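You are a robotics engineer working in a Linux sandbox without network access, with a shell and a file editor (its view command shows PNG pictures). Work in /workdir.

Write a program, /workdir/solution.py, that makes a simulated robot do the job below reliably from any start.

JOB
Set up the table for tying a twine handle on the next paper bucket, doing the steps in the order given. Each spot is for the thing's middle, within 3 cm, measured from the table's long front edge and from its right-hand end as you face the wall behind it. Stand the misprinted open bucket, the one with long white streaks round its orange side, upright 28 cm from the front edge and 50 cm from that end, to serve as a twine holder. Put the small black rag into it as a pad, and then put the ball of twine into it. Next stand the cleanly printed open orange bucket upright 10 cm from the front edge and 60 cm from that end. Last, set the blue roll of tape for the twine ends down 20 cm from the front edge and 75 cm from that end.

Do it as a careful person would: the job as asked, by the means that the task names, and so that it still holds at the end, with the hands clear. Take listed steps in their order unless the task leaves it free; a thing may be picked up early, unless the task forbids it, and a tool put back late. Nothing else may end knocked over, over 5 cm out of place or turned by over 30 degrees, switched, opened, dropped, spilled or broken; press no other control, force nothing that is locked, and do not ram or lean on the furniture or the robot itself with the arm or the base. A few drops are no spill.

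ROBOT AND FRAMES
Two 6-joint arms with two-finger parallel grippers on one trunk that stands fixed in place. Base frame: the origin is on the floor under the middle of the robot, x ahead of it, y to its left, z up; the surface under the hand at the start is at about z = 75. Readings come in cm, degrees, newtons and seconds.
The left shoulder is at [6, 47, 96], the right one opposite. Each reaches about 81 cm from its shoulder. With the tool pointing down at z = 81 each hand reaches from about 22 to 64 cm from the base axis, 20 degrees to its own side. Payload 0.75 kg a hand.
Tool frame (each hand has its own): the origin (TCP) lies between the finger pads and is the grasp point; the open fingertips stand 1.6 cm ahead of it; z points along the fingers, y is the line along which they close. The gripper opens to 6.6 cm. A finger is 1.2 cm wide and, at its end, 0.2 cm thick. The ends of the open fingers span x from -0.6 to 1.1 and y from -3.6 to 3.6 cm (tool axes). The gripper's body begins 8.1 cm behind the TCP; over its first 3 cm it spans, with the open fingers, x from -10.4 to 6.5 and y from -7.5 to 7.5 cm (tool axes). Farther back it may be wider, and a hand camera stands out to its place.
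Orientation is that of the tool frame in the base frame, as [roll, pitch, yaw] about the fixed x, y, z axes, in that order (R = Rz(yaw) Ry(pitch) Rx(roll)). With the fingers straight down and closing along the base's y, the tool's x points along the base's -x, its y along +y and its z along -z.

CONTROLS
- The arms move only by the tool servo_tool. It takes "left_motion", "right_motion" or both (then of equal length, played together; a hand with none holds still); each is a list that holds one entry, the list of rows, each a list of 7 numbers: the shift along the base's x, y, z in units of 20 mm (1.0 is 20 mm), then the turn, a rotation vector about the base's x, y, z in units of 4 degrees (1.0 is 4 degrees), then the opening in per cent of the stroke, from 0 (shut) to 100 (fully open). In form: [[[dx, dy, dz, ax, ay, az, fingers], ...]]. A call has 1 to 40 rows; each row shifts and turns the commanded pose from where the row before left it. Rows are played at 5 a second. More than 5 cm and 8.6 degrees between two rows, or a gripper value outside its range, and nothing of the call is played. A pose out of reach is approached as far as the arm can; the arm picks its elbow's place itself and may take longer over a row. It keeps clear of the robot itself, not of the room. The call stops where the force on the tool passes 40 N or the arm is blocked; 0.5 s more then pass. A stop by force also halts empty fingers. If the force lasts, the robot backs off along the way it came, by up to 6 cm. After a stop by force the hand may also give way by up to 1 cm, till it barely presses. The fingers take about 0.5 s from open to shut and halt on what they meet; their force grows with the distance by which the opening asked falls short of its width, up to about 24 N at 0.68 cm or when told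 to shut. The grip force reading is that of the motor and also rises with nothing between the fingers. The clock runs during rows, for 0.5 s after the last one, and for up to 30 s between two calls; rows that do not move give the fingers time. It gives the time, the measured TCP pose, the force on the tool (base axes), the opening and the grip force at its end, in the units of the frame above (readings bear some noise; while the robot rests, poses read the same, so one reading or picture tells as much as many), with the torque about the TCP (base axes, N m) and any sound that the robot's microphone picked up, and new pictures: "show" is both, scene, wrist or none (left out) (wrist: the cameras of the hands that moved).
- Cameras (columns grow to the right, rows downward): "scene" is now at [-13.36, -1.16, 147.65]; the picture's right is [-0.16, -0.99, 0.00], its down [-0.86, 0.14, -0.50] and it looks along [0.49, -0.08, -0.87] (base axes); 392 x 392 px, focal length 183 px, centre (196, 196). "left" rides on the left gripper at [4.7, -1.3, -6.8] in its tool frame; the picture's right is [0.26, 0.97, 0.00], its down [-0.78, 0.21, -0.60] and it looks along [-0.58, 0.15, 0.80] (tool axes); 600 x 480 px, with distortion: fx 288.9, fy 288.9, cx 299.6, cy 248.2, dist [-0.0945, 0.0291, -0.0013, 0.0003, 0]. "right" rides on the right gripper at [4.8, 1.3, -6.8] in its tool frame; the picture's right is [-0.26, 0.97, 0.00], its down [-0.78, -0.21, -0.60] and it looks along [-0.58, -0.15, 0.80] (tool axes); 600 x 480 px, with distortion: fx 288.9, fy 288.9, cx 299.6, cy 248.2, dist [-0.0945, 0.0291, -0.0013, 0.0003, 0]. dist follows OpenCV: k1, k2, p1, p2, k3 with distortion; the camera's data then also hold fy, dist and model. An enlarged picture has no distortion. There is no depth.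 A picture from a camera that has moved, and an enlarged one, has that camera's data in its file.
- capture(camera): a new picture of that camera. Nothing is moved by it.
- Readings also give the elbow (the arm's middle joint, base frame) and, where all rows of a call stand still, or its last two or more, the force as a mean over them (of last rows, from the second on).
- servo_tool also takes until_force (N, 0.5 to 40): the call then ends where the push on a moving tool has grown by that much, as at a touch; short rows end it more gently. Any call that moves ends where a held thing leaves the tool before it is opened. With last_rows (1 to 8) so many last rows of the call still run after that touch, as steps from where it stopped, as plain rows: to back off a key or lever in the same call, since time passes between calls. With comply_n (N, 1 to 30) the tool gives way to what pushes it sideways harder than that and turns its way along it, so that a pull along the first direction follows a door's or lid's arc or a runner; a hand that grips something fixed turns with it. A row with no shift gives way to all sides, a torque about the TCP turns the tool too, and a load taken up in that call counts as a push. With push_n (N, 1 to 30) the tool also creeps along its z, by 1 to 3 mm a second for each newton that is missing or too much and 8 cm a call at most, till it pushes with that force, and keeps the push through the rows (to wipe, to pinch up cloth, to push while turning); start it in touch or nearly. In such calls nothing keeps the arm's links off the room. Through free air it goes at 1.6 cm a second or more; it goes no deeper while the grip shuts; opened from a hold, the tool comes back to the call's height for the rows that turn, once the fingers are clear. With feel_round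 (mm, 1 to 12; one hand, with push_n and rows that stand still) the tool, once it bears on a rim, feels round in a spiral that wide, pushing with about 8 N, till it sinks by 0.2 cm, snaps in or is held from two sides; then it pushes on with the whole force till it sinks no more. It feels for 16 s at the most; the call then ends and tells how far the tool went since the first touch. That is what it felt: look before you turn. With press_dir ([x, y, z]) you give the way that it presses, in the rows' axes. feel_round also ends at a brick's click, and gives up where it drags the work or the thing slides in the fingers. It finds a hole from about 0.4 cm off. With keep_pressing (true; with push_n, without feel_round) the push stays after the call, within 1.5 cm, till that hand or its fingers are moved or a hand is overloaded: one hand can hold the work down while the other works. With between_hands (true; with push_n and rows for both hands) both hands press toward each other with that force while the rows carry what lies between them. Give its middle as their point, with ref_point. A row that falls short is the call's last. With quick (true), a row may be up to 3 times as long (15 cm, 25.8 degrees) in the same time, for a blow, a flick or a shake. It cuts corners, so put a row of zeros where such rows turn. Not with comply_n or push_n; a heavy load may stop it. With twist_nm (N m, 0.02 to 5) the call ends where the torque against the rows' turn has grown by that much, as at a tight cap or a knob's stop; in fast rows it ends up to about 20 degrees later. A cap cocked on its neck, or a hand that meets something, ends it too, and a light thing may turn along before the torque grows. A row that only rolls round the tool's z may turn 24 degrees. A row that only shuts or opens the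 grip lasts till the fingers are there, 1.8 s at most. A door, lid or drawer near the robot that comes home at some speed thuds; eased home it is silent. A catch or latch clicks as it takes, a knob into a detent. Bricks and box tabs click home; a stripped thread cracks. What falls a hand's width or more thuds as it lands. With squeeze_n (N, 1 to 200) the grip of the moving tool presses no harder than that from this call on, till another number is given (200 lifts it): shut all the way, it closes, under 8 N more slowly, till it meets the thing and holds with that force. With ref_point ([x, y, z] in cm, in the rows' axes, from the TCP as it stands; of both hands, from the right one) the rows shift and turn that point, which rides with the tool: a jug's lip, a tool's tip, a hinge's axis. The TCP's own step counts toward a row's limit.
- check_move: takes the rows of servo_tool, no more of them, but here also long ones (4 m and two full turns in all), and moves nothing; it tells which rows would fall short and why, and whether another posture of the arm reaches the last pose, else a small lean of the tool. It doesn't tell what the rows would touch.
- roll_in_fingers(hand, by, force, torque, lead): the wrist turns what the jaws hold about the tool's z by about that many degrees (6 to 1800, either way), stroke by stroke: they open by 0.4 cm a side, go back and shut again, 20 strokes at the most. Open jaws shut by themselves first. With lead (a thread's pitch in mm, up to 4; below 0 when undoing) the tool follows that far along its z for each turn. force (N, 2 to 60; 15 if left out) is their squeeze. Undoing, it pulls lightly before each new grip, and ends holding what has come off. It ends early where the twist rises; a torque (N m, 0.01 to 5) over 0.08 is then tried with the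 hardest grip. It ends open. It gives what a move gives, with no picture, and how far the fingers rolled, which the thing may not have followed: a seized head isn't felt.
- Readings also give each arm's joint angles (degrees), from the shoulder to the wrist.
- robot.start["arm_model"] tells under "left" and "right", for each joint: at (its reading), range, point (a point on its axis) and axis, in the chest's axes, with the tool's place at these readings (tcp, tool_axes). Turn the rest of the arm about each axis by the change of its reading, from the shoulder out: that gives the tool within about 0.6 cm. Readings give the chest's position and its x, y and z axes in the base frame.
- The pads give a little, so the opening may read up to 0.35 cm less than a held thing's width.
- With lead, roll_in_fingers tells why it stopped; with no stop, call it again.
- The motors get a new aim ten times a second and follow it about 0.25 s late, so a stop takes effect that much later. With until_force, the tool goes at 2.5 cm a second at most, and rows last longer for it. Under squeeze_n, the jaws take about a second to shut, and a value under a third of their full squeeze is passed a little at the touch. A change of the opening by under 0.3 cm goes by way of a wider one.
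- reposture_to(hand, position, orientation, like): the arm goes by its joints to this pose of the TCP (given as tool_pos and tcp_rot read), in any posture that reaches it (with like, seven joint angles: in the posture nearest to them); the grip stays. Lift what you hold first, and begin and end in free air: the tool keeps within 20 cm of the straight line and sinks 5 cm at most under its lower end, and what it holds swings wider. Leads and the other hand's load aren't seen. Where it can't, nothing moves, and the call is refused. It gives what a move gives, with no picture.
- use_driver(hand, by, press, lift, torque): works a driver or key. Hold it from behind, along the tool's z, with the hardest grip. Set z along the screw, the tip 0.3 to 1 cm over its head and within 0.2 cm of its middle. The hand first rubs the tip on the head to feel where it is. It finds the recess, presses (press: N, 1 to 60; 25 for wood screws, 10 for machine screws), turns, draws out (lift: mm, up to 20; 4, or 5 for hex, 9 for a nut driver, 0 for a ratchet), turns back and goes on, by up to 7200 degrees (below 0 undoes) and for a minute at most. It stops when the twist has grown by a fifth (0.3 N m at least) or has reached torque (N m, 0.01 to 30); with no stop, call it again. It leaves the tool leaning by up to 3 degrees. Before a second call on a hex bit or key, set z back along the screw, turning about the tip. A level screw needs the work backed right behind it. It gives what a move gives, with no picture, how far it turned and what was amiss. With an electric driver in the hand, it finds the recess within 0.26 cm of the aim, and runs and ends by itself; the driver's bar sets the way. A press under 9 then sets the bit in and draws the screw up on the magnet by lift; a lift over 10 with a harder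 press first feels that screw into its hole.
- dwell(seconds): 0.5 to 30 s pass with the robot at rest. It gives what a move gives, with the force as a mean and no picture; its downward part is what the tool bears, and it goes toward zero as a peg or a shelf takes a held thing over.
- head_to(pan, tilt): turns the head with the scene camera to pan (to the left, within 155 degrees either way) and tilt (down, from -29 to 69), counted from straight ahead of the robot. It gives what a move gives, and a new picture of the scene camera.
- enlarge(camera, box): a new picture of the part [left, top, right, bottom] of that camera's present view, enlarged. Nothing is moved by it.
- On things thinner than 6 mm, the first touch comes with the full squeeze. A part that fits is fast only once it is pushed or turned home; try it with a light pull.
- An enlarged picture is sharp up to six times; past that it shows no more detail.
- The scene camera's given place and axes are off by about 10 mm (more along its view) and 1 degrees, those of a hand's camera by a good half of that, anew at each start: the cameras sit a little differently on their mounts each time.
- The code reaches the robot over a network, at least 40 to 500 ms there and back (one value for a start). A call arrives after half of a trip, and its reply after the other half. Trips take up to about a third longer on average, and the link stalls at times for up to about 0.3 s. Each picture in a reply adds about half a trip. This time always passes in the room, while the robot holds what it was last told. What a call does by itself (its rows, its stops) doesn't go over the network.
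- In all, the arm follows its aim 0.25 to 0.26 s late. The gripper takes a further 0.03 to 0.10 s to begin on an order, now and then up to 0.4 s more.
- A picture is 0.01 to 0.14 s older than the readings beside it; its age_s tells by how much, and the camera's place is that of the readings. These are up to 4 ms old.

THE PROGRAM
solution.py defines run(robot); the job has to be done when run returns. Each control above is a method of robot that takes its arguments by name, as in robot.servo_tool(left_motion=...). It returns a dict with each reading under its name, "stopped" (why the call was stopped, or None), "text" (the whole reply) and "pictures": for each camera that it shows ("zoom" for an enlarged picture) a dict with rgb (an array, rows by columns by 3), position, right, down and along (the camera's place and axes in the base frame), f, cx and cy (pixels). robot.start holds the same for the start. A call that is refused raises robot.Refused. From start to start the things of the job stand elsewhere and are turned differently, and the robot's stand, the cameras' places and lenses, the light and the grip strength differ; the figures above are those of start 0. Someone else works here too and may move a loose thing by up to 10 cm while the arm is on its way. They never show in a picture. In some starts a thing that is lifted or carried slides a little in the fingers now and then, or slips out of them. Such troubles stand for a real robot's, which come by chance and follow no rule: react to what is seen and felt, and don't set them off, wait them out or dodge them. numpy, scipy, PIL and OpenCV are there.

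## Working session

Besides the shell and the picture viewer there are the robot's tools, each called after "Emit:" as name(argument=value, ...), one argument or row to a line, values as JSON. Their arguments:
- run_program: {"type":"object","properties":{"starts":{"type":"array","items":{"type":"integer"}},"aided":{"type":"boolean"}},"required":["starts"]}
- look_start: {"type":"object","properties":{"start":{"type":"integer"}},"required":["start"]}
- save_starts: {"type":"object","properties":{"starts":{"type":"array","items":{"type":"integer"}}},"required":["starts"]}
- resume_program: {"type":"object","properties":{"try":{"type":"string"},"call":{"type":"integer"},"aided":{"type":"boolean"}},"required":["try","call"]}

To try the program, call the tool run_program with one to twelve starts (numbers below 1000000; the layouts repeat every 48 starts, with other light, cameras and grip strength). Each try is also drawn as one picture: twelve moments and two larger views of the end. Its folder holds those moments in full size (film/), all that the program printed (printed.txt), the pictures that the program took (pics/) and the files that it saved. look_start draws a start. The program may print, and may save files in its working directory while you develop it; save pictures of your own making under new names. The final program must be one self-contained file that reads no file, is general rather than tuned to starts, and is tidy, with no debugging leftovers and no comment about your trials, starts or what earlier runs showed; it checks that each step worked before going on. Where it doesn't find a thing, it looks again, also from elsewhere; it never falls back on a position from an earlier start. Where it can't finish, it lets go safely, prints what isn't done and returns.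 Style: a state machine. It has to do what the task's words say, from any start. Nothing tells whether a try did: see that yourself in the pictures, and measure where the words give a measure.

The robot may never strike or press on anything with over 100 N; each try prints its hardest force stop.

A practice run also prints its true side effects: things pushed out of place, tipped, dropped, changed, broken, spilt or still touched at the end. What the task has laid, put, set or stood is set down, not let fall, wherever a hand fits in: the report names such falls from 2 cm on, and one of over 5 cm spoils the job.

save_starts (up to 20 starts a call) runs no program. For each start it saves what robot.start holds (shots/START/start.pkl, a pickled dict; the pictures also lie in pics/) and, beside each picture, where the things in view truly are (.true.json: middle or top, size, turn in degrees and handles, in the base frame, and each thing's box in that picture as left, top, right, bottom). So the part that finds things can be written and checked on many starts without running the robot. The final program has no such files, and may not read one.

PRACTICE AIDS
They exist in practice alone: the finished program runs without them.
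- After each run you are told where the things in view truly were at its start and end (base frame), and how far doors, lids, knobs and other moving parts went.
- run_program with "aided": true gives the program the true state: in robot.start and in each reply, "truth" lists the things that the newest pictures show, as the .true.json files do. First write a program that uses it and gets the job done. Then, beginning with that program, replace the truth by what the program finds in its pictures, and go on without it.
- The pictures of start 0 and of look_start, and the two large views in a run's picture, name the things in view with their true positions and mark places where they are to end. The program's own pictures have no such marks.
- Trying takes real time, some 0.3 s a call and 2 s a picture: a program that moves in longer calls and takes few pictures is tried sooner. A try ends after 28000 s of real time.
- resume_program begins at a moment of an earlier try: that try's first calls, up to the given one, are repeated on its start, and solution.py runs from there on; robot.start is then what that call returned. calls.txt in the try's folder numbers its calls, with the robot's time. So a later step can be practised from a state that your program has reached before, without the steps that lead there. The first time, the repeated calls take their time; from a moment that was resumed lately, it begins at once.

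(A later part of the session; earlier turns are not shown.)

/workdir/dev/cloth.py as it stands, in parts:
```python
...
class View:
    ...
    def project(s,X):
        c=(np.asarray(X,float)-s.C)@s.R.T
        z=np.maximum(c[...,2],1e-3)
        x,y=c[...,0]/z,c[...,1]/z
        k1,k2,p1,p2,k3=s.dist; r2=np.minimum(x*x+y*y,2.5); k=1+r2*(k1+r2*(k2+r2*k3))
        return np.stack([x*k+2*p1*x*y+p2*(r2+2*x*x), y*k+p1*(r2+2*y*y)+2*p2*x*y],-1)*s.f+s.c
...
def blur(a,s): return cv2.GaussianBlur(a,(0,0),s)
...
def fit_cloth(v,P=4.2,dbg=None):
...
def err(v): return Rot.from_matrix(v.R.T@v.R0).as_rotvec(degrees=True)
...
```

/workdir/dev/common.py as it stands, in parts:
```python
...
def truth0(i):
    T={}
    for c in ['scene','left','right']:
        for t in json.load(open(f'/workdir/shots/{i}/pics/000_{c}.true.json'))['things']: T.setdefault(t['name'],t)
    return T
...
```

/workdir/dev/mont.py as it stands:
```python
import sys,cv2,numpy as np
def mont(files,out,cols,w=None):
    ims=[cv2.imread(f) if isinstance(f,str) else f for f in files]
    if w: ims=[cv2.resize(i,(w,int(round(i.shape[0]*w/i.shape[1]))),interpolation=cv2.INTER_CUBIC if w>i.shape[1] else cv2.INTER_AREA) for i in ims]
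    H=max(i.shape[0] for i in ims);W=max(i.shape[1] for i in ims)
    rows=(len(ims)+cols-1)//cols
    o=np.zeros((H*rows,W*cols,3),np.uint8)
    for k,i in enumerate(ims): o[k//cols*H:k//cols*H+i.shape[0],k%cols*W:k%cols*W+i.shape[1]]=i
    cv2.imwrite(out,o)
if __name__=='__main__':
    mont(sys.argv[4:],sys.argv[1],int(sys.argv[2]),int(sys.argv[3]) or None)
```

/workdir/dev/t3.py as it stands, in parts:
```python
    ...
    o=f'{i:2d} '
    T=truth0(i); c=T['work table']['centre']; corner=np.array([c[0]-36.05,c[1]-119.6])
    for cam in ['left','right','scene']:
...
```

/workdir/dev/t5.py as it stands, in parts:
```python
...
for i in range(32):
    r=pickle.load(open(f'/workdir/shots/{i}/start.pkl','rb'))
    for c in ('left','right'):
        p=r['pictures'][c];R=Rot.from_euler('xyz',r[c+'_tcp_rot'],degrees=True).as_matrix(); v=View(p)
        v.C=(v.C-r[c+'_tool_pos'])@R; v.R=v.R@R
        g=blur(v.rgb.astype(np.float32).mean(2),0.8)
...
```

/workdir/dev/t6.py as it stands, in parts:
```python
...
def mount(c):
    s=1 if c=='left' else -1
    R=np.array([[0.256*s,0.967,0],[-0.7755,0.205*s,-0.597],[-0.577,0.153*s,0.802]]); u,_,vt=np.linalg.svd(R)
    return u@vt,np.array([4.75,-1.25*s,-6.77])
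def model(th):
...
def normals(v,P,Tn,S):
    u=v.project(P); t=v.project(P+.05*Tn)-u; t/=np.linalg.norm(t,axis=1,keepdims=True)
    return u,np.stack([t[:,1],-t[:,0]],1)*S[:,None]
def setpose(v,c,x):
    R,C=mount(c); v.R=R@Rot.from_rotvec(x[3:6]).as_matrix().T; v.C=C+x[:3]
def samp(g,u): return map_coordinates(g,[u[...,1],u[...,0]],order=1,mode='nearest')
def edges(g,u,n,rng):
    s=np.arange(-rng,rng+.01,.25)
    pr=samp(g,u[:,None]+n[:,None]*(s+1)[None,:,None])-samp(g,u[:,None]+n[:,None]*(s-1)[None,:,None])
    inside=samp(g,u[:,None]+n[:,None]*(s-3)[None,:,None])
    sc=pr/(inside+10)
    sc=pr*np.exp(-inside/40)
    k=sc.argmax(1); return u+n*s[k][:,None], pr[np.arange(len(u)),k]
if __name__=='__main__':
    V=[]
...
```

View /workdir/dev/m1.png

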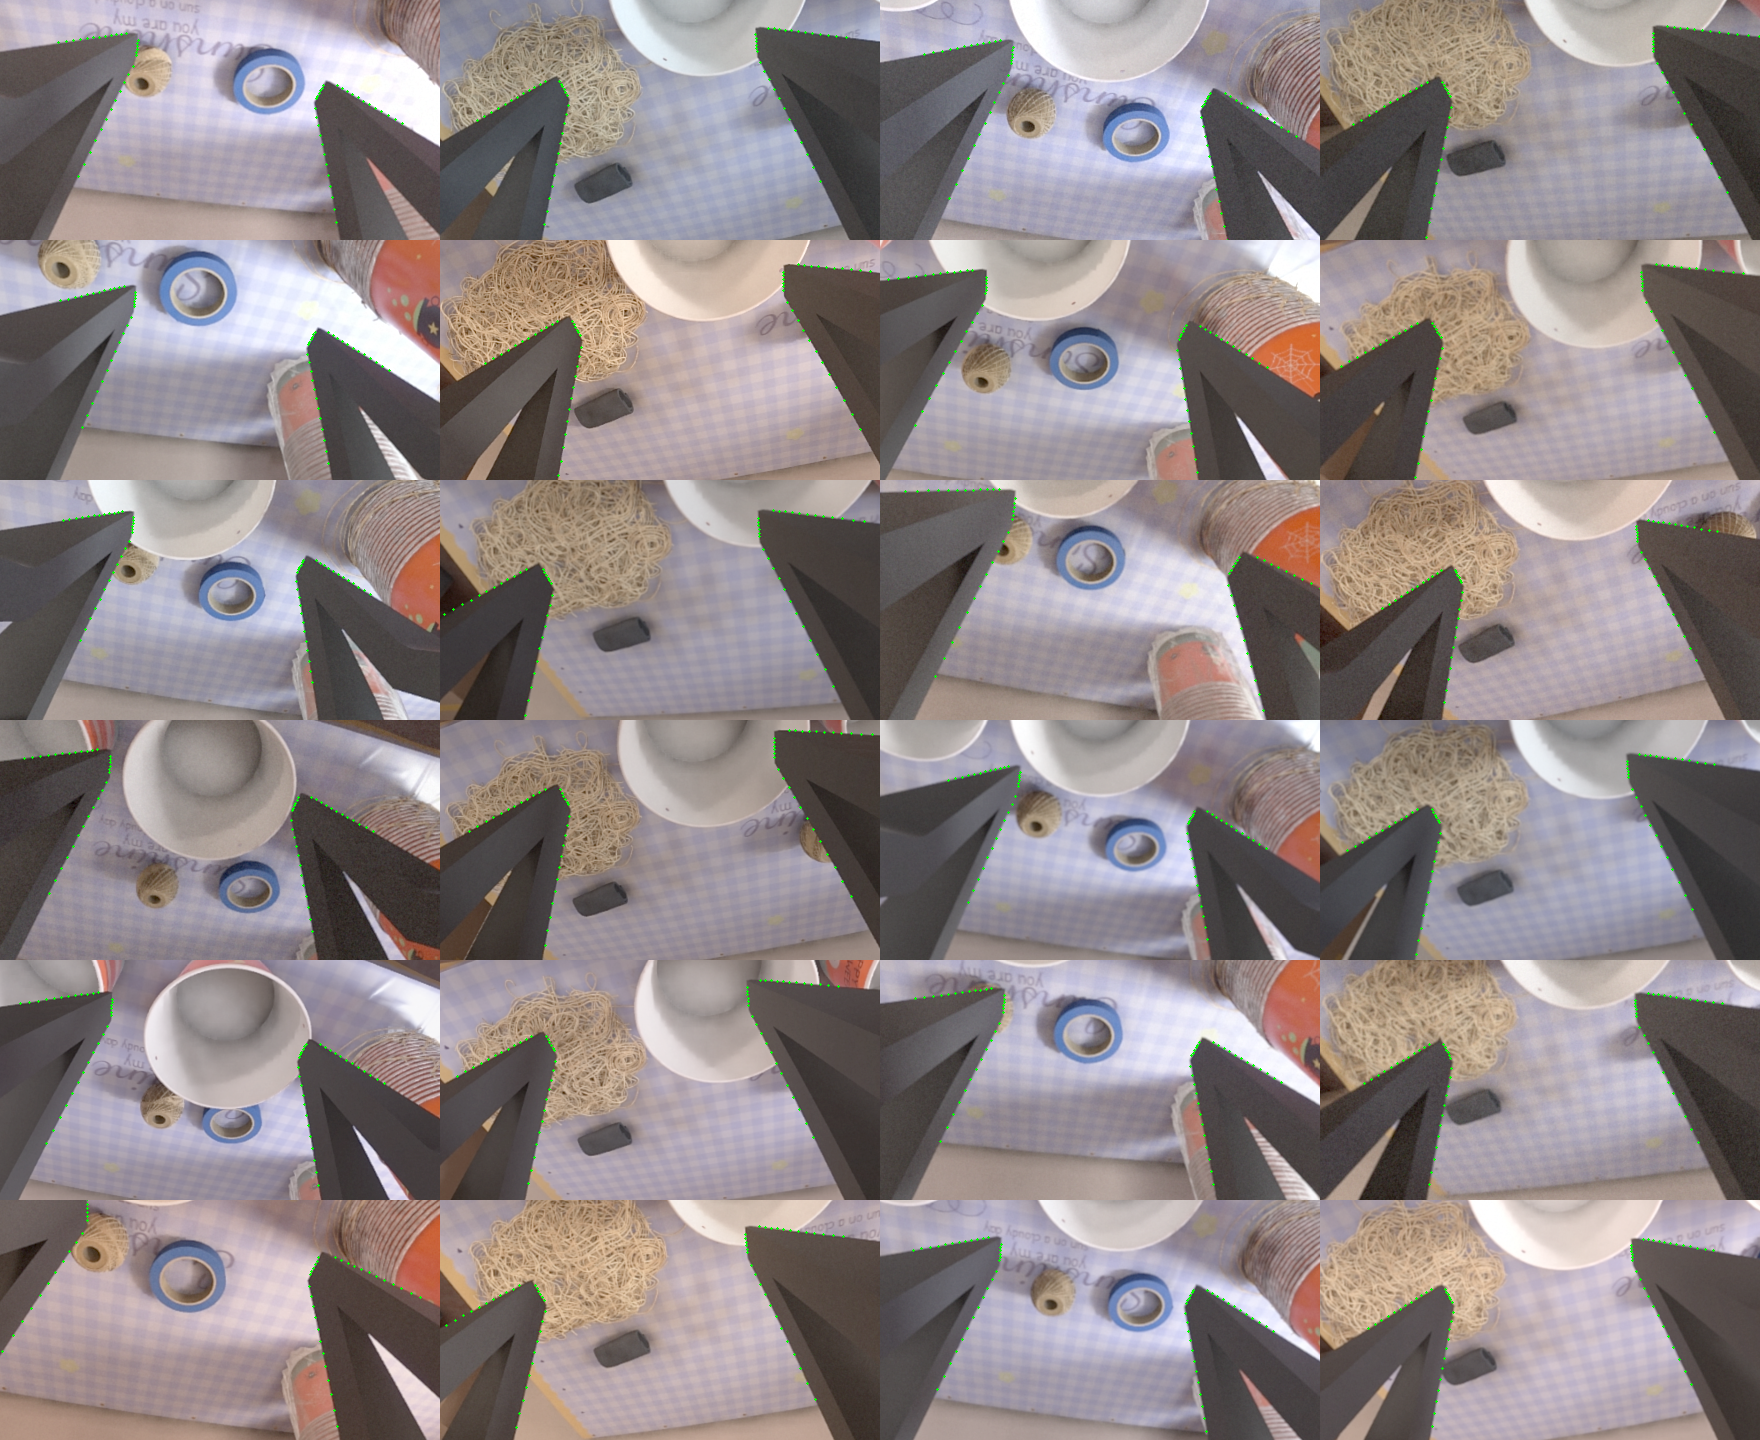

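```bash
cd /workdir/dev; cat > t7.py <<'E'
from t6 import *
th=np.array([0.76,-0.205,0.235,0.21,0.417,-0.352,1.58,1.58,0.096,3.275])
P,Tn,S=model(th)
def fitmount(v,c):
    R0,C0=v.R,v.C
    g=blur(v.rgb.astype(np.float32).mean(2),0.7)
    setpose(v,c,np.zeros(6)); u,n=normals(v,P,Tn,S); lg=np.log(blur(g,1.2)+8)
    r=np.arange(-1.5,1.51,.1); T=np.stack(np.meshgrid(r,r,r,indexing='ij'),-1).reshape(-1,3)
    U=v.project(P[None]-T[:,None]); i_=samp(lg,U-3*n); sc=np.clip(samp(lg,U+3*n)-i_,-.3,.8).mean(1)-.1*i_.mean(1)
    x=np.r_[T[sc.argmax()],0,0,0]
    for rng in (5,3):
        setpose(v,c,x); u,n=normals(v,P,Tn,S); e,s=edges(g,u,n,rng)
        def rr(x):
            setpose(v,c,x); return np.r_[((v.project(P)-e)*n).sum(1)*(s>5)/.5,x[:3]/.45,x[3:]/.007]
        x=least_squares(rr,x,loss='soft_l1').x
    setpose(v,c,x); out=v.R,v.C; v.R,v.C=R0,C0; return out
if __name__=='__main__':
  O=[]
  for i in range(32):
    T=truth0(i); c=T['work table']['centre']; corner=np.array([c[0]-36.05,c[1]-119.6])
    r=pickle.load(open(f'/workdir/shots/{i}/start.pkl','rb')); o=f'{i:2d}'
    for cam in ('left','right'):
        v=View(r['pictures'][cam]); Rm,Cm=fitmount(v,cam)
        if fit_cloth(v,4.25) is None: continue
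        Rt=v.R.T@Rm; pt=v.C-Rt@Cm; e=pt-r[cam+'_tool_pos']
        rel=((-v.phase-corner-e[:2])+2.125)%4.25-2.125
        O.append([cam=='right',*rel,e[2],*err(v)]); o+=f' | {rel.round(2)} {e[2]:5.2f} {err(v).round(1)}'
    print(o)
  O=np.array(O)
  for s in(0,1):
    o=O[O[:,0]==s]; m=np.angle(np.exp(2j*np.pi*o[:,1:3]/4.25).mean(0))*4.25/2/np.pi
    print(m,((o[:,1:3]-m+2.125)%4.25-2.125).std(0),o[:,3:].mean(0),o[:,3:].std(0))
E
python3 t7.py
```

```text
 0 | [0.75 1.34]  0.04 [-1.2 -3.1 -6.6] | [0.97 0.77]  0.18 [ 2.2  4.1 -3.7]
 1 | [0.76 0.38]  0.18 [-0.8  2.2 -0.4] | [0.18 1.75] -0.07 [-3.2  2.5  3.9]
 2 | [0.53 0.61]  0.08 [ 4.2 -2.   0.7] | [0.92 0.59]  0.07 [ 0.8  1.7 -2.1]
 3 | [ 0.47 -0.32]  0.14 [1.7 3.  1.5] | [0.5  0.87]  0.04 [-1.2 -0.2 -1.7]
 4 | [0.81 0.67]  0.12 [-0.2 -0.4  0.5] | [-0.28  1.69] -0.15 [-5.3 -0.4 -0.2]
 5 | [0.57 0.37]  0.10 [1.6 0.8 3.8] | [ 1.24 -0.18] -0.24 [ 1.5 -1.4 -5.8]
 6 | [1.22 0.75]  0.33 [-1.9  3.8 -0.6] | [0.81 0.43]  0.05 [ 1.1 -0.8 -0.8]
 7 | [0.82 0.67]  0.09 [-0.1 -0.4 -0.2] | [0.72 0.59]  0.06 [ 0.1  0.2 -0.9]
 8 | [0.93 0.76]  0.24 [-0.9  0.4  2.3] | [0.71 0.65] -0.06 [-0.5 -0.1 -0.4]
 9 | [0.52 0.82]  0.07 [ 2.3 -3.  -3.9] | [0.37 1.08]  0.27 [-1.3  0.3  0.7]
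10 | [0.44 0.38]  0.06 [1.6 0.7 1.4] | [0.6  0.79]  0.05 [-0.9 -0.3 -1.9]
11 | [0.82 0.84]  0.11 [-0.6 -0.  -2.4] | [0.98 0.35]  0.02 [ 0.9  0.4 -1.9]
12 | [0.65 0.68] -0.02 [0.3 0.  0.1] | [ 1.   -0.09]  0.13 [ 0.8 -3.6  1.9]
13 | [0.84 0.56]  0.16 [-0.4  1.1 -3.8] | [0.53 1.32]  0.14 [-1.   3.4 -1.1]
14 | [ 0.67 -0.23]  0.30 [-0.2  5.3  2.9] | [0.92 0.42] -0.06 [ 0.2 -0.6 -1.1]
15 | [0.44 0.23]  0.04 [2.4 0.3 0.4] | [0.78 0.28] -0.09 [-0.5 -1.1 -0.7]
16 | [0.5  0.34] -0.07 [ 1.8 -0.  -1.8] | [0.59 1.28]  0.21 [-0.6  3.2 -3.4]
17 | [0.72 0.45]  0.06 [0.2 1.5 1. ] | [0.77 0.85]  0.17 [1.3 1.9 4.2]
18 | [1.16 1.29]  0.01 [-3.6 -0.6  2.3] | [0.5 0.9]  0.09 [-1.   0.4 -2. ]
19 | [1.  1.2]  0.01 [-1.4 -1.7 -2.9] | [0.92 0.59]  0.10 [0.7 1.6 0.5]
20 | [0.76 0.04]  0.23 [-1.   3.  -4.9] | [0.97 0.76]  0.07 [0.9 1.3 2.8]
21 | [0.9  0.46]  0.10 [-0.3  2.4 -2.3] | [0.38 0.88] -0.03 [-2.9 -0.3  0.6]
22 | [0.56 0.89]  0.03 [ 0.9 -1.  -0.1] | [0.51 0.43] -0.02 [-1.7 -2.2 -2.2]
23 | [0.79 0.68]  0.10 [-1.5  0.5 -5.9] | [0.38 1.28]  0.11 [-3.   1.2  1.6]
24 | [0.69 1.24] -0.10 [ 0.2 -3.7 -0.9] | [0.37 0.88]  0.01 [-2.  -0.9  0.7]
25 | [0.45 0.65] -0.11 [ 2.2 -2.4  0.4]
26 | [1.05 0.79]  0.20 [-1.8  0.1  0.6] | [0.95 0.45]  0.34 [1.4 0.2 0.8]
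27 | [0.63 0.92] -0.19 [ 0.8 -2.5  3.4] | [1.03 0.7 ]  0.07 [ 0.3  1.5 -2.5]
28 | [0.47 0.49] -0.15 [ 2.4 -1.4  2.8] | [0.81 0.26]  0.18 [-0.  -1.6 -1.3]
29 | [1.06 1.1 ]  0.07 [-0.8 -0.2  2.5] | [ 1.17 -0.43]  0.14 [ 2.3 -2.   0. ]
30 | [0.74 0.47]  0.11 [1.  0.4 1.7] | [0.44 0.94]  0.01 [-1.6  1.4 -1.5]
31 | [0.75 0.65]  0.26 [ 0.2  0.1 -1.9] | [0.67 1.14]  0.35 [0.5 1.8 1.1]
[0.73204707 0.63781953] [0.21002342 0.38271394] [ 0.0813515   0.2202022   0.09987088 -0.32503096] [0.12206463 1.59132097 2.02702231 2.64635466]
[0.69873464 0.7203032 ] [0.31512551 0.4827208 ] [ 0.06930021 -0.37695443  0.37990679 -0.52928829] [0.12791689 1.6851101  1.70099843 2.11850527]
```

```bash
mkdir -p /workdir/src; cd /workdir/src; cat > a_base.py <<'E'
"""Sets up the table for tying a twine handle on a paper bucket.

The checks of the tablecloth serve as a ruler: every picture is registered to
them, which gives the true pose of its camera, and so of the hand that bears it.
All lengths are in cm, all places in the base frame as the cloth fixes it.
"""
import cv2
import numpy as np
from scipy.ndimage import map_coordinates
from scipy.optimize import least_squares
from scipy.spatial.transform import Rotation

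TABLE_Z = 75.0
CHECK = 4.242                                # period of the cloth's pattern
UP = np.array([0.0, 0.0, 1.0])
DOWN = np.diag([-1.0, 1.0, -1.0])            # tool axes with the fingers down


def unit(v):
    v = np.asarray(v, float)
    return v / np.maximum(np.linalg.norm(v, axis=-1, keepdims=True), 1e-9)


def norm(v):
    return np.linalg.norm(v, axis=-1)


def turn(rotvec):
    """Matrix of a rotation vector in radians."""
    return Rotation.from_rotvec(rotvec).as_matrix()


def rotvec(matrix):
    return Rotation.from_matrix(matrix).as_rotvec()


def heading(degrees):
    a = np.radians(degrees)
    return np.stack([np.cos(a), np.sin(a), np.zeros_like(a)], -1)


def at_height(xy, z):
    xy = np.asarray(xy, float)[..., :2]
    return np.concatenate([xy, np.full(xy.shape[:-1] + (1,), float(z))], -1)


def ring(radius, z, count):
    return radius * heading(np.arange(count) * 360.0 / count) + z * UP


def blur(image, sigma):
    return cv2.GaussianBlur(np.asarray(image, np.float32), (0, 0), sigma)


def lookup(image, uv):
    return map_coordinates(image, [uv[..., 1], uv[..., 0]], order=1, mode="nearest")


def wrap(value, period):
    return (value + period / 2) % period - period / 2


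# ---------------------------------------------------------------- pictures

class View:
    """A picture with the pose (R: rows right, down, along; C: place) of its camera."""

    def __init__(self, picture):
        self.rgb = picture["rgb"]
        self.R = Rotation.from_matrix([picture[k] for k in ("right", "down", "along")]).as_matrix()
        self.C = np.array(picture["position"], float)
        self.f = np.array([picture["f"], picture.get("fy", picture["f"])], float)
        self.centre = np.array([picture["cx"], picture["cy"]], float) - 0.5
        self.dist = np.array(picture.get("dist", np.zeros(5)), float)
        self.size = np.array(self.rgb.shape[1::-1])
        self.smooth = blur(self.rgb, 0.8)
        self.cloth_colour = None

    def project(self, points):
        c = (np.asarray(points, float) - self.C) @ self.R.T
        depth = np.maximum(c[..., 2], 1e-3)
        x, y = c[..., 0] / depth, c[..., 1] / depth
        k1, k2, p1, p2, k3 = self.dist
        r2 = np.minimum(x * x + y * y, 2.5)
        k = 1 + r2 * (k1 + r2 * (k2 + r2 * k3))
        u = x * k + 2 * p1 * x * y + p2 * (r2 + 2 * x * x)
        v = y * k + 2 * p2 * x * y + p1 * (r2 + 2 * y * y)
        return np.clip(np.stack([u, v], -1) * self.f + self.centre, -9999, 9999)

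    def rays(self, uv):
        uv = np.asarray(uv, float)
        matrix = np.array([[self.f[0], 0, self.centre[0]], [0, self.f[1], self.centre[1]], [0, 0, 1]])
        flat = cv2.undistortPointsIter(uv.reshape(-1, 1, 2), matrix, self.dist, None, None, (3, 20, 1e-6))
        flat = flat.reshape(-1, 2)
        return unit(np.c_[flat, np.ones(len(flat))] @ self.R).reshape(uv.shape[:-1] + (3,))

    def on_plane(self, uv, z):
        d = self.rays(uv)
        return self.C + d * ((z - self.C[2]) / np.minimum(d[..., 2:], -1e-3))

    def inside(self, uv, margin=1):
        return np.all((uv >= margin) & (uv <= self.size - 1 - margin), -1)

    def sample(self, image, grid):
        """The image's values at a 2-D array of points in space; 0 outside the picture."""
        uv = self.project(grid).astype(np.float32)
        return cv2.remap(image, uv[..., 0], uv[..., 1], cv2.INTER_LINEAR)


def table_grid(x_range, y_range, step, z=TABLE_Z):
    x, y = np.meshgrid(np.arange(*x_range, step), np.arange(*y_range, step), indexing="ij")
    return np.stack([x, y, np.full_like(x, z)], -1)


def robust_solve(rows, values, weights, damping):
    x = np.zeros(rows.shape[1])
    for _ in range(5):
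        residual = values - rows @ x
        spread = max(1.5 * np.median(abs(residual)), 0.01)
        w = weights / (1 + (residual / spread / 2) ** 2)
        x = np.linalg.solve(rows.T @ (rows * w[:, None]) + damping * np.eye(len(x)), rows.T @ (values * w))
    return x, spread


def fit_cloth(view, rough):
    """Turns and lifts the camera till the checks lie square and at their true size.

    Returns (phase of the pattern in x and y, area of cloth used), or None with
    the view left as it was.
    """
    before = view.R, view.C
    log = np.log(view.smooth + 4)
    tint = log[..., 2] - log[..., 0]
    lit = (view.smooth.mean(2) > 0.3 * np.percentile(view.smooth, 75)) & (view.smooth.max(2) < 250)
    grid = table_grid((15, 100), (-65, 65), CHECK / 8)
    k = 2 * np.pi / CHECK
    waves = [np.exp(-1j * k * grid[..., i]) for i in (0, 1)]
    coarse_rounds = 6 if rough else 3
    usable = lit
    for round_ in range(coarse_rounds + 3):
        mask = cv2.erode(usable.astype(np.float32), np.ones((5, 5), np.uint8), borderValue=0)
        seen = view.sample(np.dstack([tint * mask, mask]), grid)
        dx, dy, dz = np.moveaxis(grid - view.C, -1, 0)
        w = (seen[..., 1] > 0.99) & (view.f[0] * CHECK * -dz / (dx * dx + dy * dy + dz * dz) > 5)
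        signal = np.clip(seen[..., 0] - blur(seen[..., 0] * w, 5) / (blur(w, 5) + 1e-3), -0.15, 0.15) * w
        sigma = 5 if round_ < coarse_rounds else 7
        energy = np.sqrt(blur(signal ** 2, sigma) * blur(w, sigma)) + 1e-3
        local = [(blur(signal * e.real, sigma) + 1j * blur(signal * e.imag, sigma)) / energy for e in waves]
        good = np.clip((np.minimum(*map(abs, local)) - 0.2) / 0.15, 0, 1) * w * (blur(w, sigma) > 0.6)
        if (good > 0).sum() < 200:
            view.R, view.C = before
            return None
        usable = lit & (abs(tint - np.median(seen[..., 0][good > 0])) < 0.3)
        slopes = [np.stack([-dx * dy / dz, dz + dx * dx / dz, -dy, -dx / dz], -1),
                  np.stack([-dz - dy * dy / dz, dx * dy / dz, dx, -dy / dz], -1)]
        parts = []
        if round_ < coarse_rounds:           # from the phase steps between neighbours
            for z, slope in zip(local, slopes):
                for a, b in ((np.s_[4::2, ::2], np.s_[:-4:2, ::2]), (np.s_[::2, 4::2], np.s_[::2, :-4:2])):
                    both = good[a] * good[b]
                    use = both > 0
                    parts.append(((slope[a] - slope[b])[use], np.angle(z[a] * z[b].conj())[use] / k, both[use]))
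        else:                                # from the phase itself
            use = good > 0
            phase = np.array([np.angle((z * good).sum()) for z in local])
            for i, (z, slope) in enumerate(zip(local, slopes)):
                rows = np.c_[slope[use], np.tile(np.eye(2)[i], (use.sum(), 1))]
                parts.append((rows, np.angle(z[use] * np.exp(-1j * phase[i])) / k, good[use]))
        rows, values, weights = (np.concatenate(p) for p in zip(*parts))
        if len(values) < 30:
            view.R, view.C = before
            return None
        step, spread = robust_solve(rows, values, weights, 1e-3)
        view.R = view.R @ turn(step[:3]).T
        view.C = view.C + step[3] * UP
    area = good.sum() * (CHECK / 8) ** 2
    if spread > 0.09 or area < 150 or norm(rotvec(view.R.T @ before[0])) > 0.25 or abs(view.C[2] - before[1][2]) > 4:
        view.R, view.C = before
        return None
    view.cloth_colour = np.median(view.sample(view.smooth, grid)[good > 0], 0)
    return phase / k + step[4:], area


def finger_outline():
    """Points on the outline of the open fingers (tool frame), with its direction and side there."""
    points, tangents, sides = [], [], []
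    for side in (-1, 1):
        a, b = np.array([0.76, 3.275 * side, 1.58]), np.array([-0.205, 3.275 * side, 1.58])
        outer, inner = np.array([0.21, 0.417 * side, -1]), np.array([-0.352, 0.096 * side, -1])
        edges = ((a + [0, 0.235 * side, 0], outer, np.linspace(0.25, 2.6, 12), 1),
                 (a, b - a, np.linspace(0.2, 0.8, 6), -1),
                 (b, inner, np.linspace(0.25, 4.0, 12), -1))
        for start, direction, steps, sense in edges:
            points += [start + t * direction for t in steps]
            tangents += [sense * direction] * len(steps)
            sides += [side] * len(steps)
    return np.array(points), np.array(tangents), np.array(sides)


def fit_mount(picture, mount):
    """The hand camera's pose in the tool frame, from the open fingers in its picture; None if unclear."""
    view = View(picture)
    grey = view.smooth.mean(2)
    points, tangents, sides = finger_outline()

    def outline(x):
        view.R, view.C = mount[0] @ turn(x[3:]).T, mount[1] + x[:3]
        uv = view.project(points)
        along = unit(view.project(points + 0.05 * tangents) - uv)
        return uv, np.c_[along[:, 1], -along[:, 0]] * sides[:, None]

    _, normal = outline(np.zeros(6))
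    axis = np.arange(-1.7, 1.71, 0.1)
    shifts = np.stack(np.meshgrid(axis, axis, axis), -1).reshape(-1, 3)
    uv = view.project(points - shifts[:, None])
    log = np.log(blur(grey, 1.2) + 8)
    within = lookup(log, uv - 3 * normal)
    score = (np.clip(lookup(log, uv + 3 * normal) - within, -0.3, 0.8) - 0.1 * within).mean(1)
    x = np.r_[shifts[score.argmax()], 0, 0, 0]
    for reach in (5, 3):
        uv, normal = outline(x)
        steps = np.arange(-reach, reach + 0.01, 0.25)
        line = uv[:, None] + normal[:, None] * steps[:, None]
        rise = lookup(grey, line + normal[:, None]) - lookup(grey, line - normal[:, None])
        best = (rise * np.exp(-lookup(grey, line - 3 * normal[:, None]) / 40)).argmax(1)
        edge, clear = uv + normal * steps[best, None], rise[np.arange(len(uv)), best] > 5
        fit = least_squares(lambda x: np.r_[((outline(x)[0] - edge) * normal).sum(1) * clear / 0.5,
                                            x[:3] / 0.45, x[3:] / 0.007], x, loss="soft_l1")
        x = fit.x
    agree = clear & (abs(fit.fun[:len(points)]) < 2.5)
    if min(agree[sides == side].mean() for side in (-1, 1)) < 0.6:
        return None
    outline(x)
    return view.R, view.C


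E
cat > b_arm.py <<'E'
# ---------------------------------------------------------------- arms

SHOULDER = {"left": np.array([6.0, 47.0, 96.0]), "right": np.array([6.0, -47.0, 96.0])}
UPPER_ARM, FOREARM, HAND_LENGTH = 30.6, 30.0, 20.0
FULL_OPENING = 6.6


def arm_points(side, p, R):
    """Elbow and wrist of an arm whose tool has that pose (arrays of poses work too)."""
    wrist = p - HAND_LENGTH * R[..., 2]
    span = wrist - SHOULDER[side]
    length = np.minimum(norm(span), UPPER_ARM + FOREARM - 0.01)[..., None]
    along = unit(span)
    above = unit(UP - along * along[..., 2:])
    foot = (length ** 2 + UPPER_ARM ** 2 - FOREARM ** 2) / (2 * length)
    return SHOULDER[side] + along * foot + above * np.sqrt(np.maximum(UPPER_ARM ** 2 - foot ** 2, 0)), wrist


def jacobian(side, p, R):
    """Shift and turn of the tool for a turn of each joint."""
    elbow, wrist = arm_points(side, p, R)
    hinge, forearm = unit(np.cross(UP, wrist - SHOULDER[side])), unit(wrist - elbow)
    joints = ((SHOULDER[side], UP), (SHOULDER[side], hinge), (elbow, hinge), (wrist, forearm),
              (wrist, unit(np.cross(forearm, R[:, 2]))), (wrist, R[:, 2]))
    return np.array([np.r_[np.cross(axis, p - point), axis] for point, axis in joints]).T


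class PoseError:
    """How the true pose of a tool differs from its reading.

    A Gaussian process: offsets of the joints, plus a part that changes with the posture.
    """
    JOINTS = np.radians([1.5, 1.0, 1.0, 2.5, 2.5, 3.0]) ** 2
    COMMON = np.array([0.5, 0.5, 0.2, 0.005, 0.005, 0.005]) ** 2
    LOCAL = np.array([0.25, 0.25, 0.2, 0.012, 0.012, 0.012]) ** 2
    NOISE = np.array([0.06, 0.06, 0.05, 0.003, 0.003, 0.003]) ** 2

    def __init__(self, side):
        self.side = side
        self.poses, self.errors, self.noise, self.weights = [], [], [], None

    def describe(self, p, R):
        return np.r_[p, 12 * R.ravel()], jacobian(self.side, p, R)

    def kernel(self, a, b):
        near = np.exp(-norm(a[0] - b[0]) / 20)
        return (a[1] * self.JOINTS) @ b[1].T + np.diag(self.COMMON + self.LOCAL * near)

    def add(self, read, true, doubt):
        self.poses = self.poses[-24:] + [self.describe(*read)]
        self.errors = self.errors[-24:] + [np.r_[true[0] - read[0], rotvec(true[1] @ read[1].T)]]
        self.noise = [n * 1.5 for n in self.noise[-24:]] + [self.NOISE * doubt]
        gram = np.block([[self.kernel(a, b) for b in self.poses] for a in self.poses])
        noise = np.minimum(np.concatenate(self.noise), np.tile(25 * self.NOISE, len(self.noise)))
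        self.weights = np.linalg.solve(gram + np.diag(noise), np.concatenate(self.errors))

    def at(self, p, R):
        if self.weights is None:
            return np.zeros(6)
        here = self.describe(p, R)
        return np.hstack([self.kernel(here, b) for b in self.poses]) @ self.weights

    def to_true(self, p, R):
        e = self.at(p, R)
        return p + e[:3], turn(e[3:]) @ R

    def to_read(self, p, R):
        read = p, R
        for _ in range(2):
            e = self.at(*read)
            read = p - e[:3], turn(-e[3:]) @ R
        return read


E
cat > ../dev/explib2.py <<'E'
import pickle
class EHand:
    def __init__(s,x,side):
        s.x=x;s.side=side;s.err=PoseError(side);s.cmd=s.read();s.grip=100
        k=1 if side=='left' else -1
        s.mount=(Rotation.from_matrix([[0.256*k,0.967,0],[-0.7755,0.205*k,-0.597],[-0.577,0.153*k,0.802]]).as_matrix(),np.array([4.75,-1.25*k,-6.77]))
    def read(s):
        r=s.x.last; return np.array(r[s.side+'_tool_pos']),Rotation.from_euler('xyz',r[s.side+'_tcp_rot'],degrees=True).as_matrix()
    def pose(s): return s.err.to_true(*s.read())
    def look(s,pic=None):
        if pic is None: pic=s.x.call('capture',camera=s.side)['pictures'][s.side]
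        v=View(pic); p,R=s.pose(); v.R=s.mount[0]@R.T; v.C=p+R@s.mount[1]
        r=fit_cloth(v,s.err.weights is None)
        if r is None: print('  no cloth'); return v
        R2=v.R.T@s.mount[0]; p2=v.C-R2@s.mount[1]
        d=wrap(r[0]-s.x.phase+(p-p2)[:2]*0,CHECK); d=wrap(d+(p2-p)[:2],CHECK)-(p2-p)[:2]
        v.C=v.C+np.r_[d,0]; p2=p2+np.r_[d,0]
        print('  look',s.side,'innov',(p2-p).round(2),np.degrees(rotvec(R2@R.T)).round(1),'err',(p2-s.read()[0]).round(2),np.degrees(rotvec(R2@s.read()[1].T)).round(1),'area',round(r[1]))
        s.err.add(s.read(),(p2,R2),max(1,800/r[1])); s.x.cal.append((s.side,s.read(),(p2,R2),r[1],len(s.x.log)-1))
        return v
    def raw(s,p,R,speed=2.5,hold=1,grip=None,**k):
        p0,R0=s.cmd
        if grip is not None: s.grip=grip
        w=np.degrees(rotvec(R@R0.T)); n=int(max(1,np.ceil(norm(p-p0)/speed),np.ceil(norm(w)/7)))
        rows=[[*map(float,(p-p0)/n/2),*map(float,w/n/4),s.grip]]*n+[[0]*6+[s.grip]]*hold
        for i in range(0,len(rows),40): r=s.x.call('servo_tool',**{s.side+'_motion':[rows[i:i+40]]},**k)
        s.cmd=(p,R); pm,Rm=s.read(); h=s.side
        print(len(s.x.log)-1,h,'true',s.pose()[0].round(2),'lag',(pm-p).round(2),np.degrees(rotvec(Rm@R.T)).round(1),'F',r[h+'_force'],'w',r[h+'_gripper_width'],r[h+'_grasp_force'],r['stopped'],'t',r['time_s'],[l for l in r['text'].split('\n') if not l.startswith(('left_','right_','time','chest','head','left joints','right joints'))])
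        if r['stopped'] or norm(pm-p)>1.5: s.cmd=(pm,Rm)
        return r
    def go(s,p,R,**k): return s.raw(*s.err.to_read(np.array(p,float),R),**k)
    def by(s,d,**k): return s.raw(s.cmd[0]+d,s.cmd[1],**k)
    def settle(s,p,R,tol=.12,n=4):
        for i in range(n):
            pt,Rt=s.pose()
            if norm(pt-p)<tol: break
            s.raw(s.cmd[0]+p-pt,s.cmd[1])
    def fingers(s,g,**k): return s.by(np.zeros(3),grip=g,hold=3,**k)
class X:
    def __init__(s,robot):
        s.r=robot; s.last=robot.start; s.log=[robot.start]; s.truth={}; s.note(robot.start); s.cal=[]
        c=s.truth['work table']['centre']; s.corner=np.array([c[0]-36.05,c[1]-119.6])
        s.phase=-(s.corner+[.76,.78])
        s.L=EHand(s,'left');s.R=EHand(s,'right')
        for h in(s.L,s.R):
            pic=robot.start['pictures'][h.side]; m=fit_mount(pic,h.mount); print(m and m[1]); h.mount=m or h.mount; h.look(pic)
    def note(s,r):
        for k in r.get('truth') or []: s.truth[k['name']]=k
    def call(s,name,**k):
        r=getattr(s.r,name)(**k); s.log.append(r); s.note(r)
        if 'left_tool_pos' in r: s.last=r
        return r
    def show(s,n):
        t=s.truth[n]; print('   ',n,{k:v for k,v in t.items() if k in('centre','tilt','yaw','foot_top_z','top_z','corners')})
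    def save(s): pickle.dump((s.log,s.cal),open('log.pkl','wb'))
def tilted(h,p,tilt,yaw):
    d=unit((np.array(p)-SHOULDER[h])*[1,1,0])
    return turn(np.radians(tilt)*np.array([d[1],-d[0],0]))@turn(np.radians(yaw)*UP)@DOWN
E
cat > ../dev/e2.py <<'E'
def run(robot):
    x=X(robot); L=x.L
    b=np.array(x.truth['ball of twine']['centre'])
    R=tilted('left',b,6,-30)
    x.R.go([30,-30,108],DOWN); x.R.look()
    L.go(b+[-4,3,20],tilted('left',b,15,-30)); L.look()
    # straddle
    def tcp(tip,R): return tip-R@np.array([.28,0,1.58])
    p=tcp(b-6*R[:,2],R); L.go(p,R); L.look(); L.settle(p,R); x.show('ball of twine')
    for d in (4,2.5,1.7,1.1,.5,0):
        p=tcp(b-d*R[:,2],R); L.by(p-L.pose()[0],speed=.7); L.look(); x.show('ball of twine')
    L.fingers(0,show='wrist'); x.show('ball of twine')
    L.by([0,0,1.5],speed=.7,show='both'); x.show('ball of twine')
    L.by([0,0,1.5],speed=.7,hold=10,show='both'); x.show('ball of twine')
    L.by([0,0,-2.8],speed=.7,show='wrist'); x.show('ball of twine')
    L.fingers(100); L.by([0,0,6],show='wrist');L.look(); x.show('ball of twine')
    # hole
    b=np.array(x.truth['ball of twine']['centre']); top=b+[0,0,3.6]
    L.fingers(65); w=x.last['left_gripper_width']
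    def tcp(tip,R): return tip-R@np.array([.2,-w/2-.35,1.58])
    p=tcp(top+[0,0,2],R); L.go(p,R); L.look(); L.settle(p,R)
    for d in (.7,-.3,-1,-1.6,-2.1):
        p=tcp(top+[0,0,d],R); L.by(p-L.pose()[0],speed=.7); L.look(); x.show('ball of twine')
    L.by(R[:,1]*-(w/2-.6),grip=0,speed=.5,hold=3,show='wrist'); x.show('ball of twine')
    L.by([0,0,1.5],speed=.7,show='both'); x.show('ball of twine')
    L.by([0,0,1.5],speed=.7,hold=10,show='both'); x.show('ball of twine')
    L.by([0,0,-2.8],speed=.7,show='wrist'); x.show('ball of twine')
    L.fingers(40); L.by([0,0,6],show='wrist'); x.show('ball of twine')
    x.save()
E
cd /workdir; cat src/a_base.py src/b_arm.py dev/explib2.py dev/e2.py > solution.py; cat > dev/t8.py <<'E'
import sys; sys.path.insert(0,'/workdir')
from common import *
exec(open('/workdir/src/a_base.py').read())
import time
for i in range(32):
    r=pickle.load(open(f'/workdir/shots/{i}/start.pkl','rb')); o=f'{i:2d}'
    for c in('left','right'):
        k=1 if c=='left' else -1
        m=(Rotation.from_matrix([[0.256*k,0.967,0],[-0.7755,0.205*k,-0.597],[-0.577,0.153*k,0.802]]).as_matrix(),np.array([4.75,-1.25*k,-6.77]))
        t=time.time();f=fit_mount(r['pictures'][c],m);t1=time.time(); v=View(r['pictures'][c]); g=fit_cloth(v,True)
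        o+=f' | {f and (f[1]-m[1]).round(2)} {g and (g[0].round(2),round(g[1]))} {v.cloth_colour is not None and v.cloth_colour.round()} {t1-t:.1f} {time.time()-t1:.1f}'
    print(o)
E
cd dev; python3 t8.py
```

```text
 0 | [ 0.11 -0.21 -0.36] (array([-0.53,  1.24]), 1981) [140. 127. 145.] 1.2 0.2 | [-0.13  0.03  0.03] (array([0.55, 1.41]), 2123) [115. 117. 138.] 0.8 0.2
 1 | [ 0.01 -0.39  0.32] (array([0.38, 1.34]), 1553) [130. 126. 149.] 1.0 0.2 | [-0.32 -0.33  0.57] (array([1.2, 0.3]), 2306) [112. 106. 116.] 0.7 0.2
 2 | [ 0.6  -0.43 -0.44] (array([-0.45, -0.3 ]), 1268) [113. 107. 121.] 1.1 0.2 | [-0.3 -0.6  0.5] (array([0.39, 0.36]), 2166) [142. 121. 124.] 0.8 0.2
 3 | [-0.01  0.41  0.19] (array([-0.03, -0.98]), 1861) [122. 112. 122.] 0.9 0.3 | [-0.43  0.05  0.57] (array([ 0.1 , -1.78]), 2120) [137. 121. 129.] 0.7 0.2
 4 | [ 0.58 -0.13 -1.21] (array([-0.76,  1.93]), 1604) [113. 108. 123.] 0.9 0.3 | [-0.51  0.16  0.88] (array([1.5 , 2.09]), 1954) [111. 103. 117.] 0.8 0.2
 5 | [-1.21 -0.59  1.08] (array([ 1.64, -0.04]), 1652) [116. 104. 114.] 0.9 0.2 | [ 0.48 -0.03 -0.48] (array([-0.9 ,  2.02]), 1960) [139. 122. 131.] 0.9 0.3
 6 | [ 0.05  0.33 -0.52] (array([-0.63, -1.33]), 2046) [94. 84. 93.] 0.9 0.2 | [-0.62 -0.44  0.48] (array([-0.1 ,  2.08]), 2322) [109.  98. 108.] 0.8 0.3
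 7 | [ 0.71 -0.43 -0.71] (array([-0.63,  1.91]), 1538) [100.  94. 110.] 0.9 0.2 | [-0.11  0.31  0.13] (array([ 0.26, -1.54]), 2110) [113. 111. 133.] 1.0 0.2
 8 | [ 0.13  0.25 -0.03] (array([-0.85, -1.81]), 1908) [113. 101. 117.] 0.8 0.2 | [-0.5   0.25  0.14] (array([-0.11, -1.65]), 2074) [135. 121. 137.] 0.9 0.2
 9 | [-0.07 -0.1   0.02] (array([-0.1 ,  1.28]), 1824) [110.  99. 113.] 0.7 0.2 | [ 0.05 -0.   -0.14] (array([0.51, 1.29]), 2120) [132. 121. 134.] 0.9 0.2
10 | [-1.31  0.83  0.8 ] (array([ 1.78, -2.06]), 2043) [128. 103. 105.] 0.7 0.2 | [-0.57  0.52  0.73] (array([ 0.88, -1.96]), 2030) [151. 129. 135.] 0.9 0.2
11 | [ 0.2  -0.06  0.05] (array([-0.14,  1.58]), 1939) [124. 115. 134.] 0.8 0.2 | [ 0.29  0.14 -0.26] (array([-0.43,  2.04]), 1959) [154. 137. 152.] 0.9 0.2
12 | [ 0.09 -0.19  0.72] (array([-0.64,  0.38]), 1675) [ 99.  94. 106.] 0.8 0.3 | [-1.06 -0.18  1.  ] (array([-0.13,  1.29]), 2409) [143. 131. 141.] 1.0 0.2
13 | [-0.5  -0.08 -0.6 ] (array([1.07, 1.92]), 1957) [121. 111. 130.] 0.9 0.2 | [ 0.45  0.09 -0.42] (array([0.11, 1.23]), 1806) [125. 117. 134.] 0.8 0.2
14 | [0.46 0.21 0.21] (array([ 0.4 , -1.96]), 1770) [128. 114. 119.] 0.9 0.2 | [-0.64 -0.74  0.62] (array([0.6 , 1.16]), 2352) [121. 108. 113.] 0.8 0.2
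15 | [ 0.01 -0.38  0.16] (array([0.55, 1.21]), 1366) [127. 111. 126.] 0.6 0.2 | [-0.47  0.08  0.13] (array([0.35, 2.08]), 2143) [142. 130. 148.] 0.8 0.2
16 | [ 0.6  -0.37 -0.83] (array([-1.1,  2.1]), 1806) [100.  91.  98.] 0.7 0.2 | [-0.31 -0.76  1.54] (array([0.16, 1.2 ]), 2472) [140. 122. 127.] 0.9 0.2
17 | [-0.76  0.82  0.7 ] (array([ 1.1, -1.7]), 2102) [114. 106. 115.] 0.7 0.2 | [ 0.37 -0.46  0.44] (array([-0.1,  0.4]), 2227) [132. 117. 126.] 0.9 0.2
18 | [-0.07  0.   -0.07] (array([-0.34,  1.16]), 1857) [117. 108. 119.] 0.5 0.2 | [ 0.57 -0.56 -0.21] (array([-0.12,  1.01]), 1858) [124. 116. 130.] 0.9 0.2
19 | [-0.08  0.56 -0.23] (array([-1.08, -1.56]), 1942) [116. 105. 112.] 0.7 0.2 | [-0.18 -0.3   0.69] (array([-0.46,  2.  ]), 2317) [140. 126. 132.] 0.6 0.2
20 | [-0.37 -0.27 -0.11] (array([ 0.74, -2.07]), 1987) [133. 119. 133.] 0.7 0.2 | [-0.58 -0.48  0.65] (array([0.7 , 0.73]), 2266) [130. 114. 125.] 0.5 0.2
21 | [ 0.33  0.28 -0.34] (array([-0.05,  1.49]), 2023) [101.  90. 102.] 0.5 0.1 | [ 0.01 -0.21  0.2 ] (array([0.29, 0.56]), 2081) [104.  95. 106.] 0.5 0.1
22 | [-0.34  0.25  1.07] (array([0.54, 1.56]), 2007) [119. 112. 124.] 0.5 0.1 | [-0.5   0.15 -0.2 ] (array([ 0.59, -2.12]), 2144) [126. 119. 134.] 0.5 0.2
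23 | [ 0.13 -0.14  0.15] (array([-0.22,  1.26]), 1816) [143. 131. 151.] 0.6 0.1 | [-0.04  0.28  0.35] (array([0.59, 0.53]), 1953) [158. 144. 164.] 0.5 0.1
24 | [ 0.22 -0.06  0.24] (array([-0.48,  0.07]), 1939) [132. 119. 131.] 0.5 0.2 | [ 0.39  0.24 -0.21] (array([0.02, 1.11]), 1829) [144. 131. 144.] 0.7 0.2
25 | [-0.19  0.1   0.48] (array([-0.34,  0.49]), 1871) [92. 83. 95.] 0.6 0.2 | [-0.06  0.04  0.07] (array([-0.39,  0.43]), 2128) [100.  69.  65.] 0.8 0.2
26 | [ 0.43 -0.22 -0.07] (array([-0.59,  0.65]), 2109) [114. 100. 107.] 0.7 0.2 | [ 0.13 -0.3   0.03] (array([-0.16,  0.37]), 2165) [81. 74. 83.] 0.8 0.2
27 | [0.4  0.37 0.44] (array([-1.2 ,  1.85]), 1800) [88. 80. 87.] 0.9 0.2 | [ 0.39  1.   -1.14] (array([-0.77, -0.66]), 1777) [112. 102. 111.] 0.8 0.2
28 | [ 0.41 -0.23 -0.5 ] (array([-0.09,  0.03]), 1726) [136. 120. 128.] 0.9 0.2 | [ 0.47  0.27 -0.64] (array([-0.47,  1.68]), 2010) [142. 131. 140.] 0.5 0.2
29 | [ 0.76 -0.14 -0.63] (array([-0.78,  0.84]), 1847) [95. 85. 96.] 1.0 0.2 | [-0.03 -0.04 -0.07] (array([-0.63, -1.95]), 2132) [103.  93. 104.] 0.8 0.2
30 | [ 0.03 -0.06 -0.19] (array([0.18, 0.59]), 1790) [127. 112. 126.] 1.0 0.2 | [ 0.71  0.4  -0.45] (array([-0.15,  1.22]), 1888) [126. 114. 128.] 0.8 0.2
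31 | [-0.11  0.64  0.29] (array([ 0.18, -1.3 ]), 2022) [121. 109. 119.] 1.1 0.2 | [-0.17 -0.31 -0.03] (array([0.68, 1.52]), 2168) [123. 109. 118.] 0.8 0.2
```

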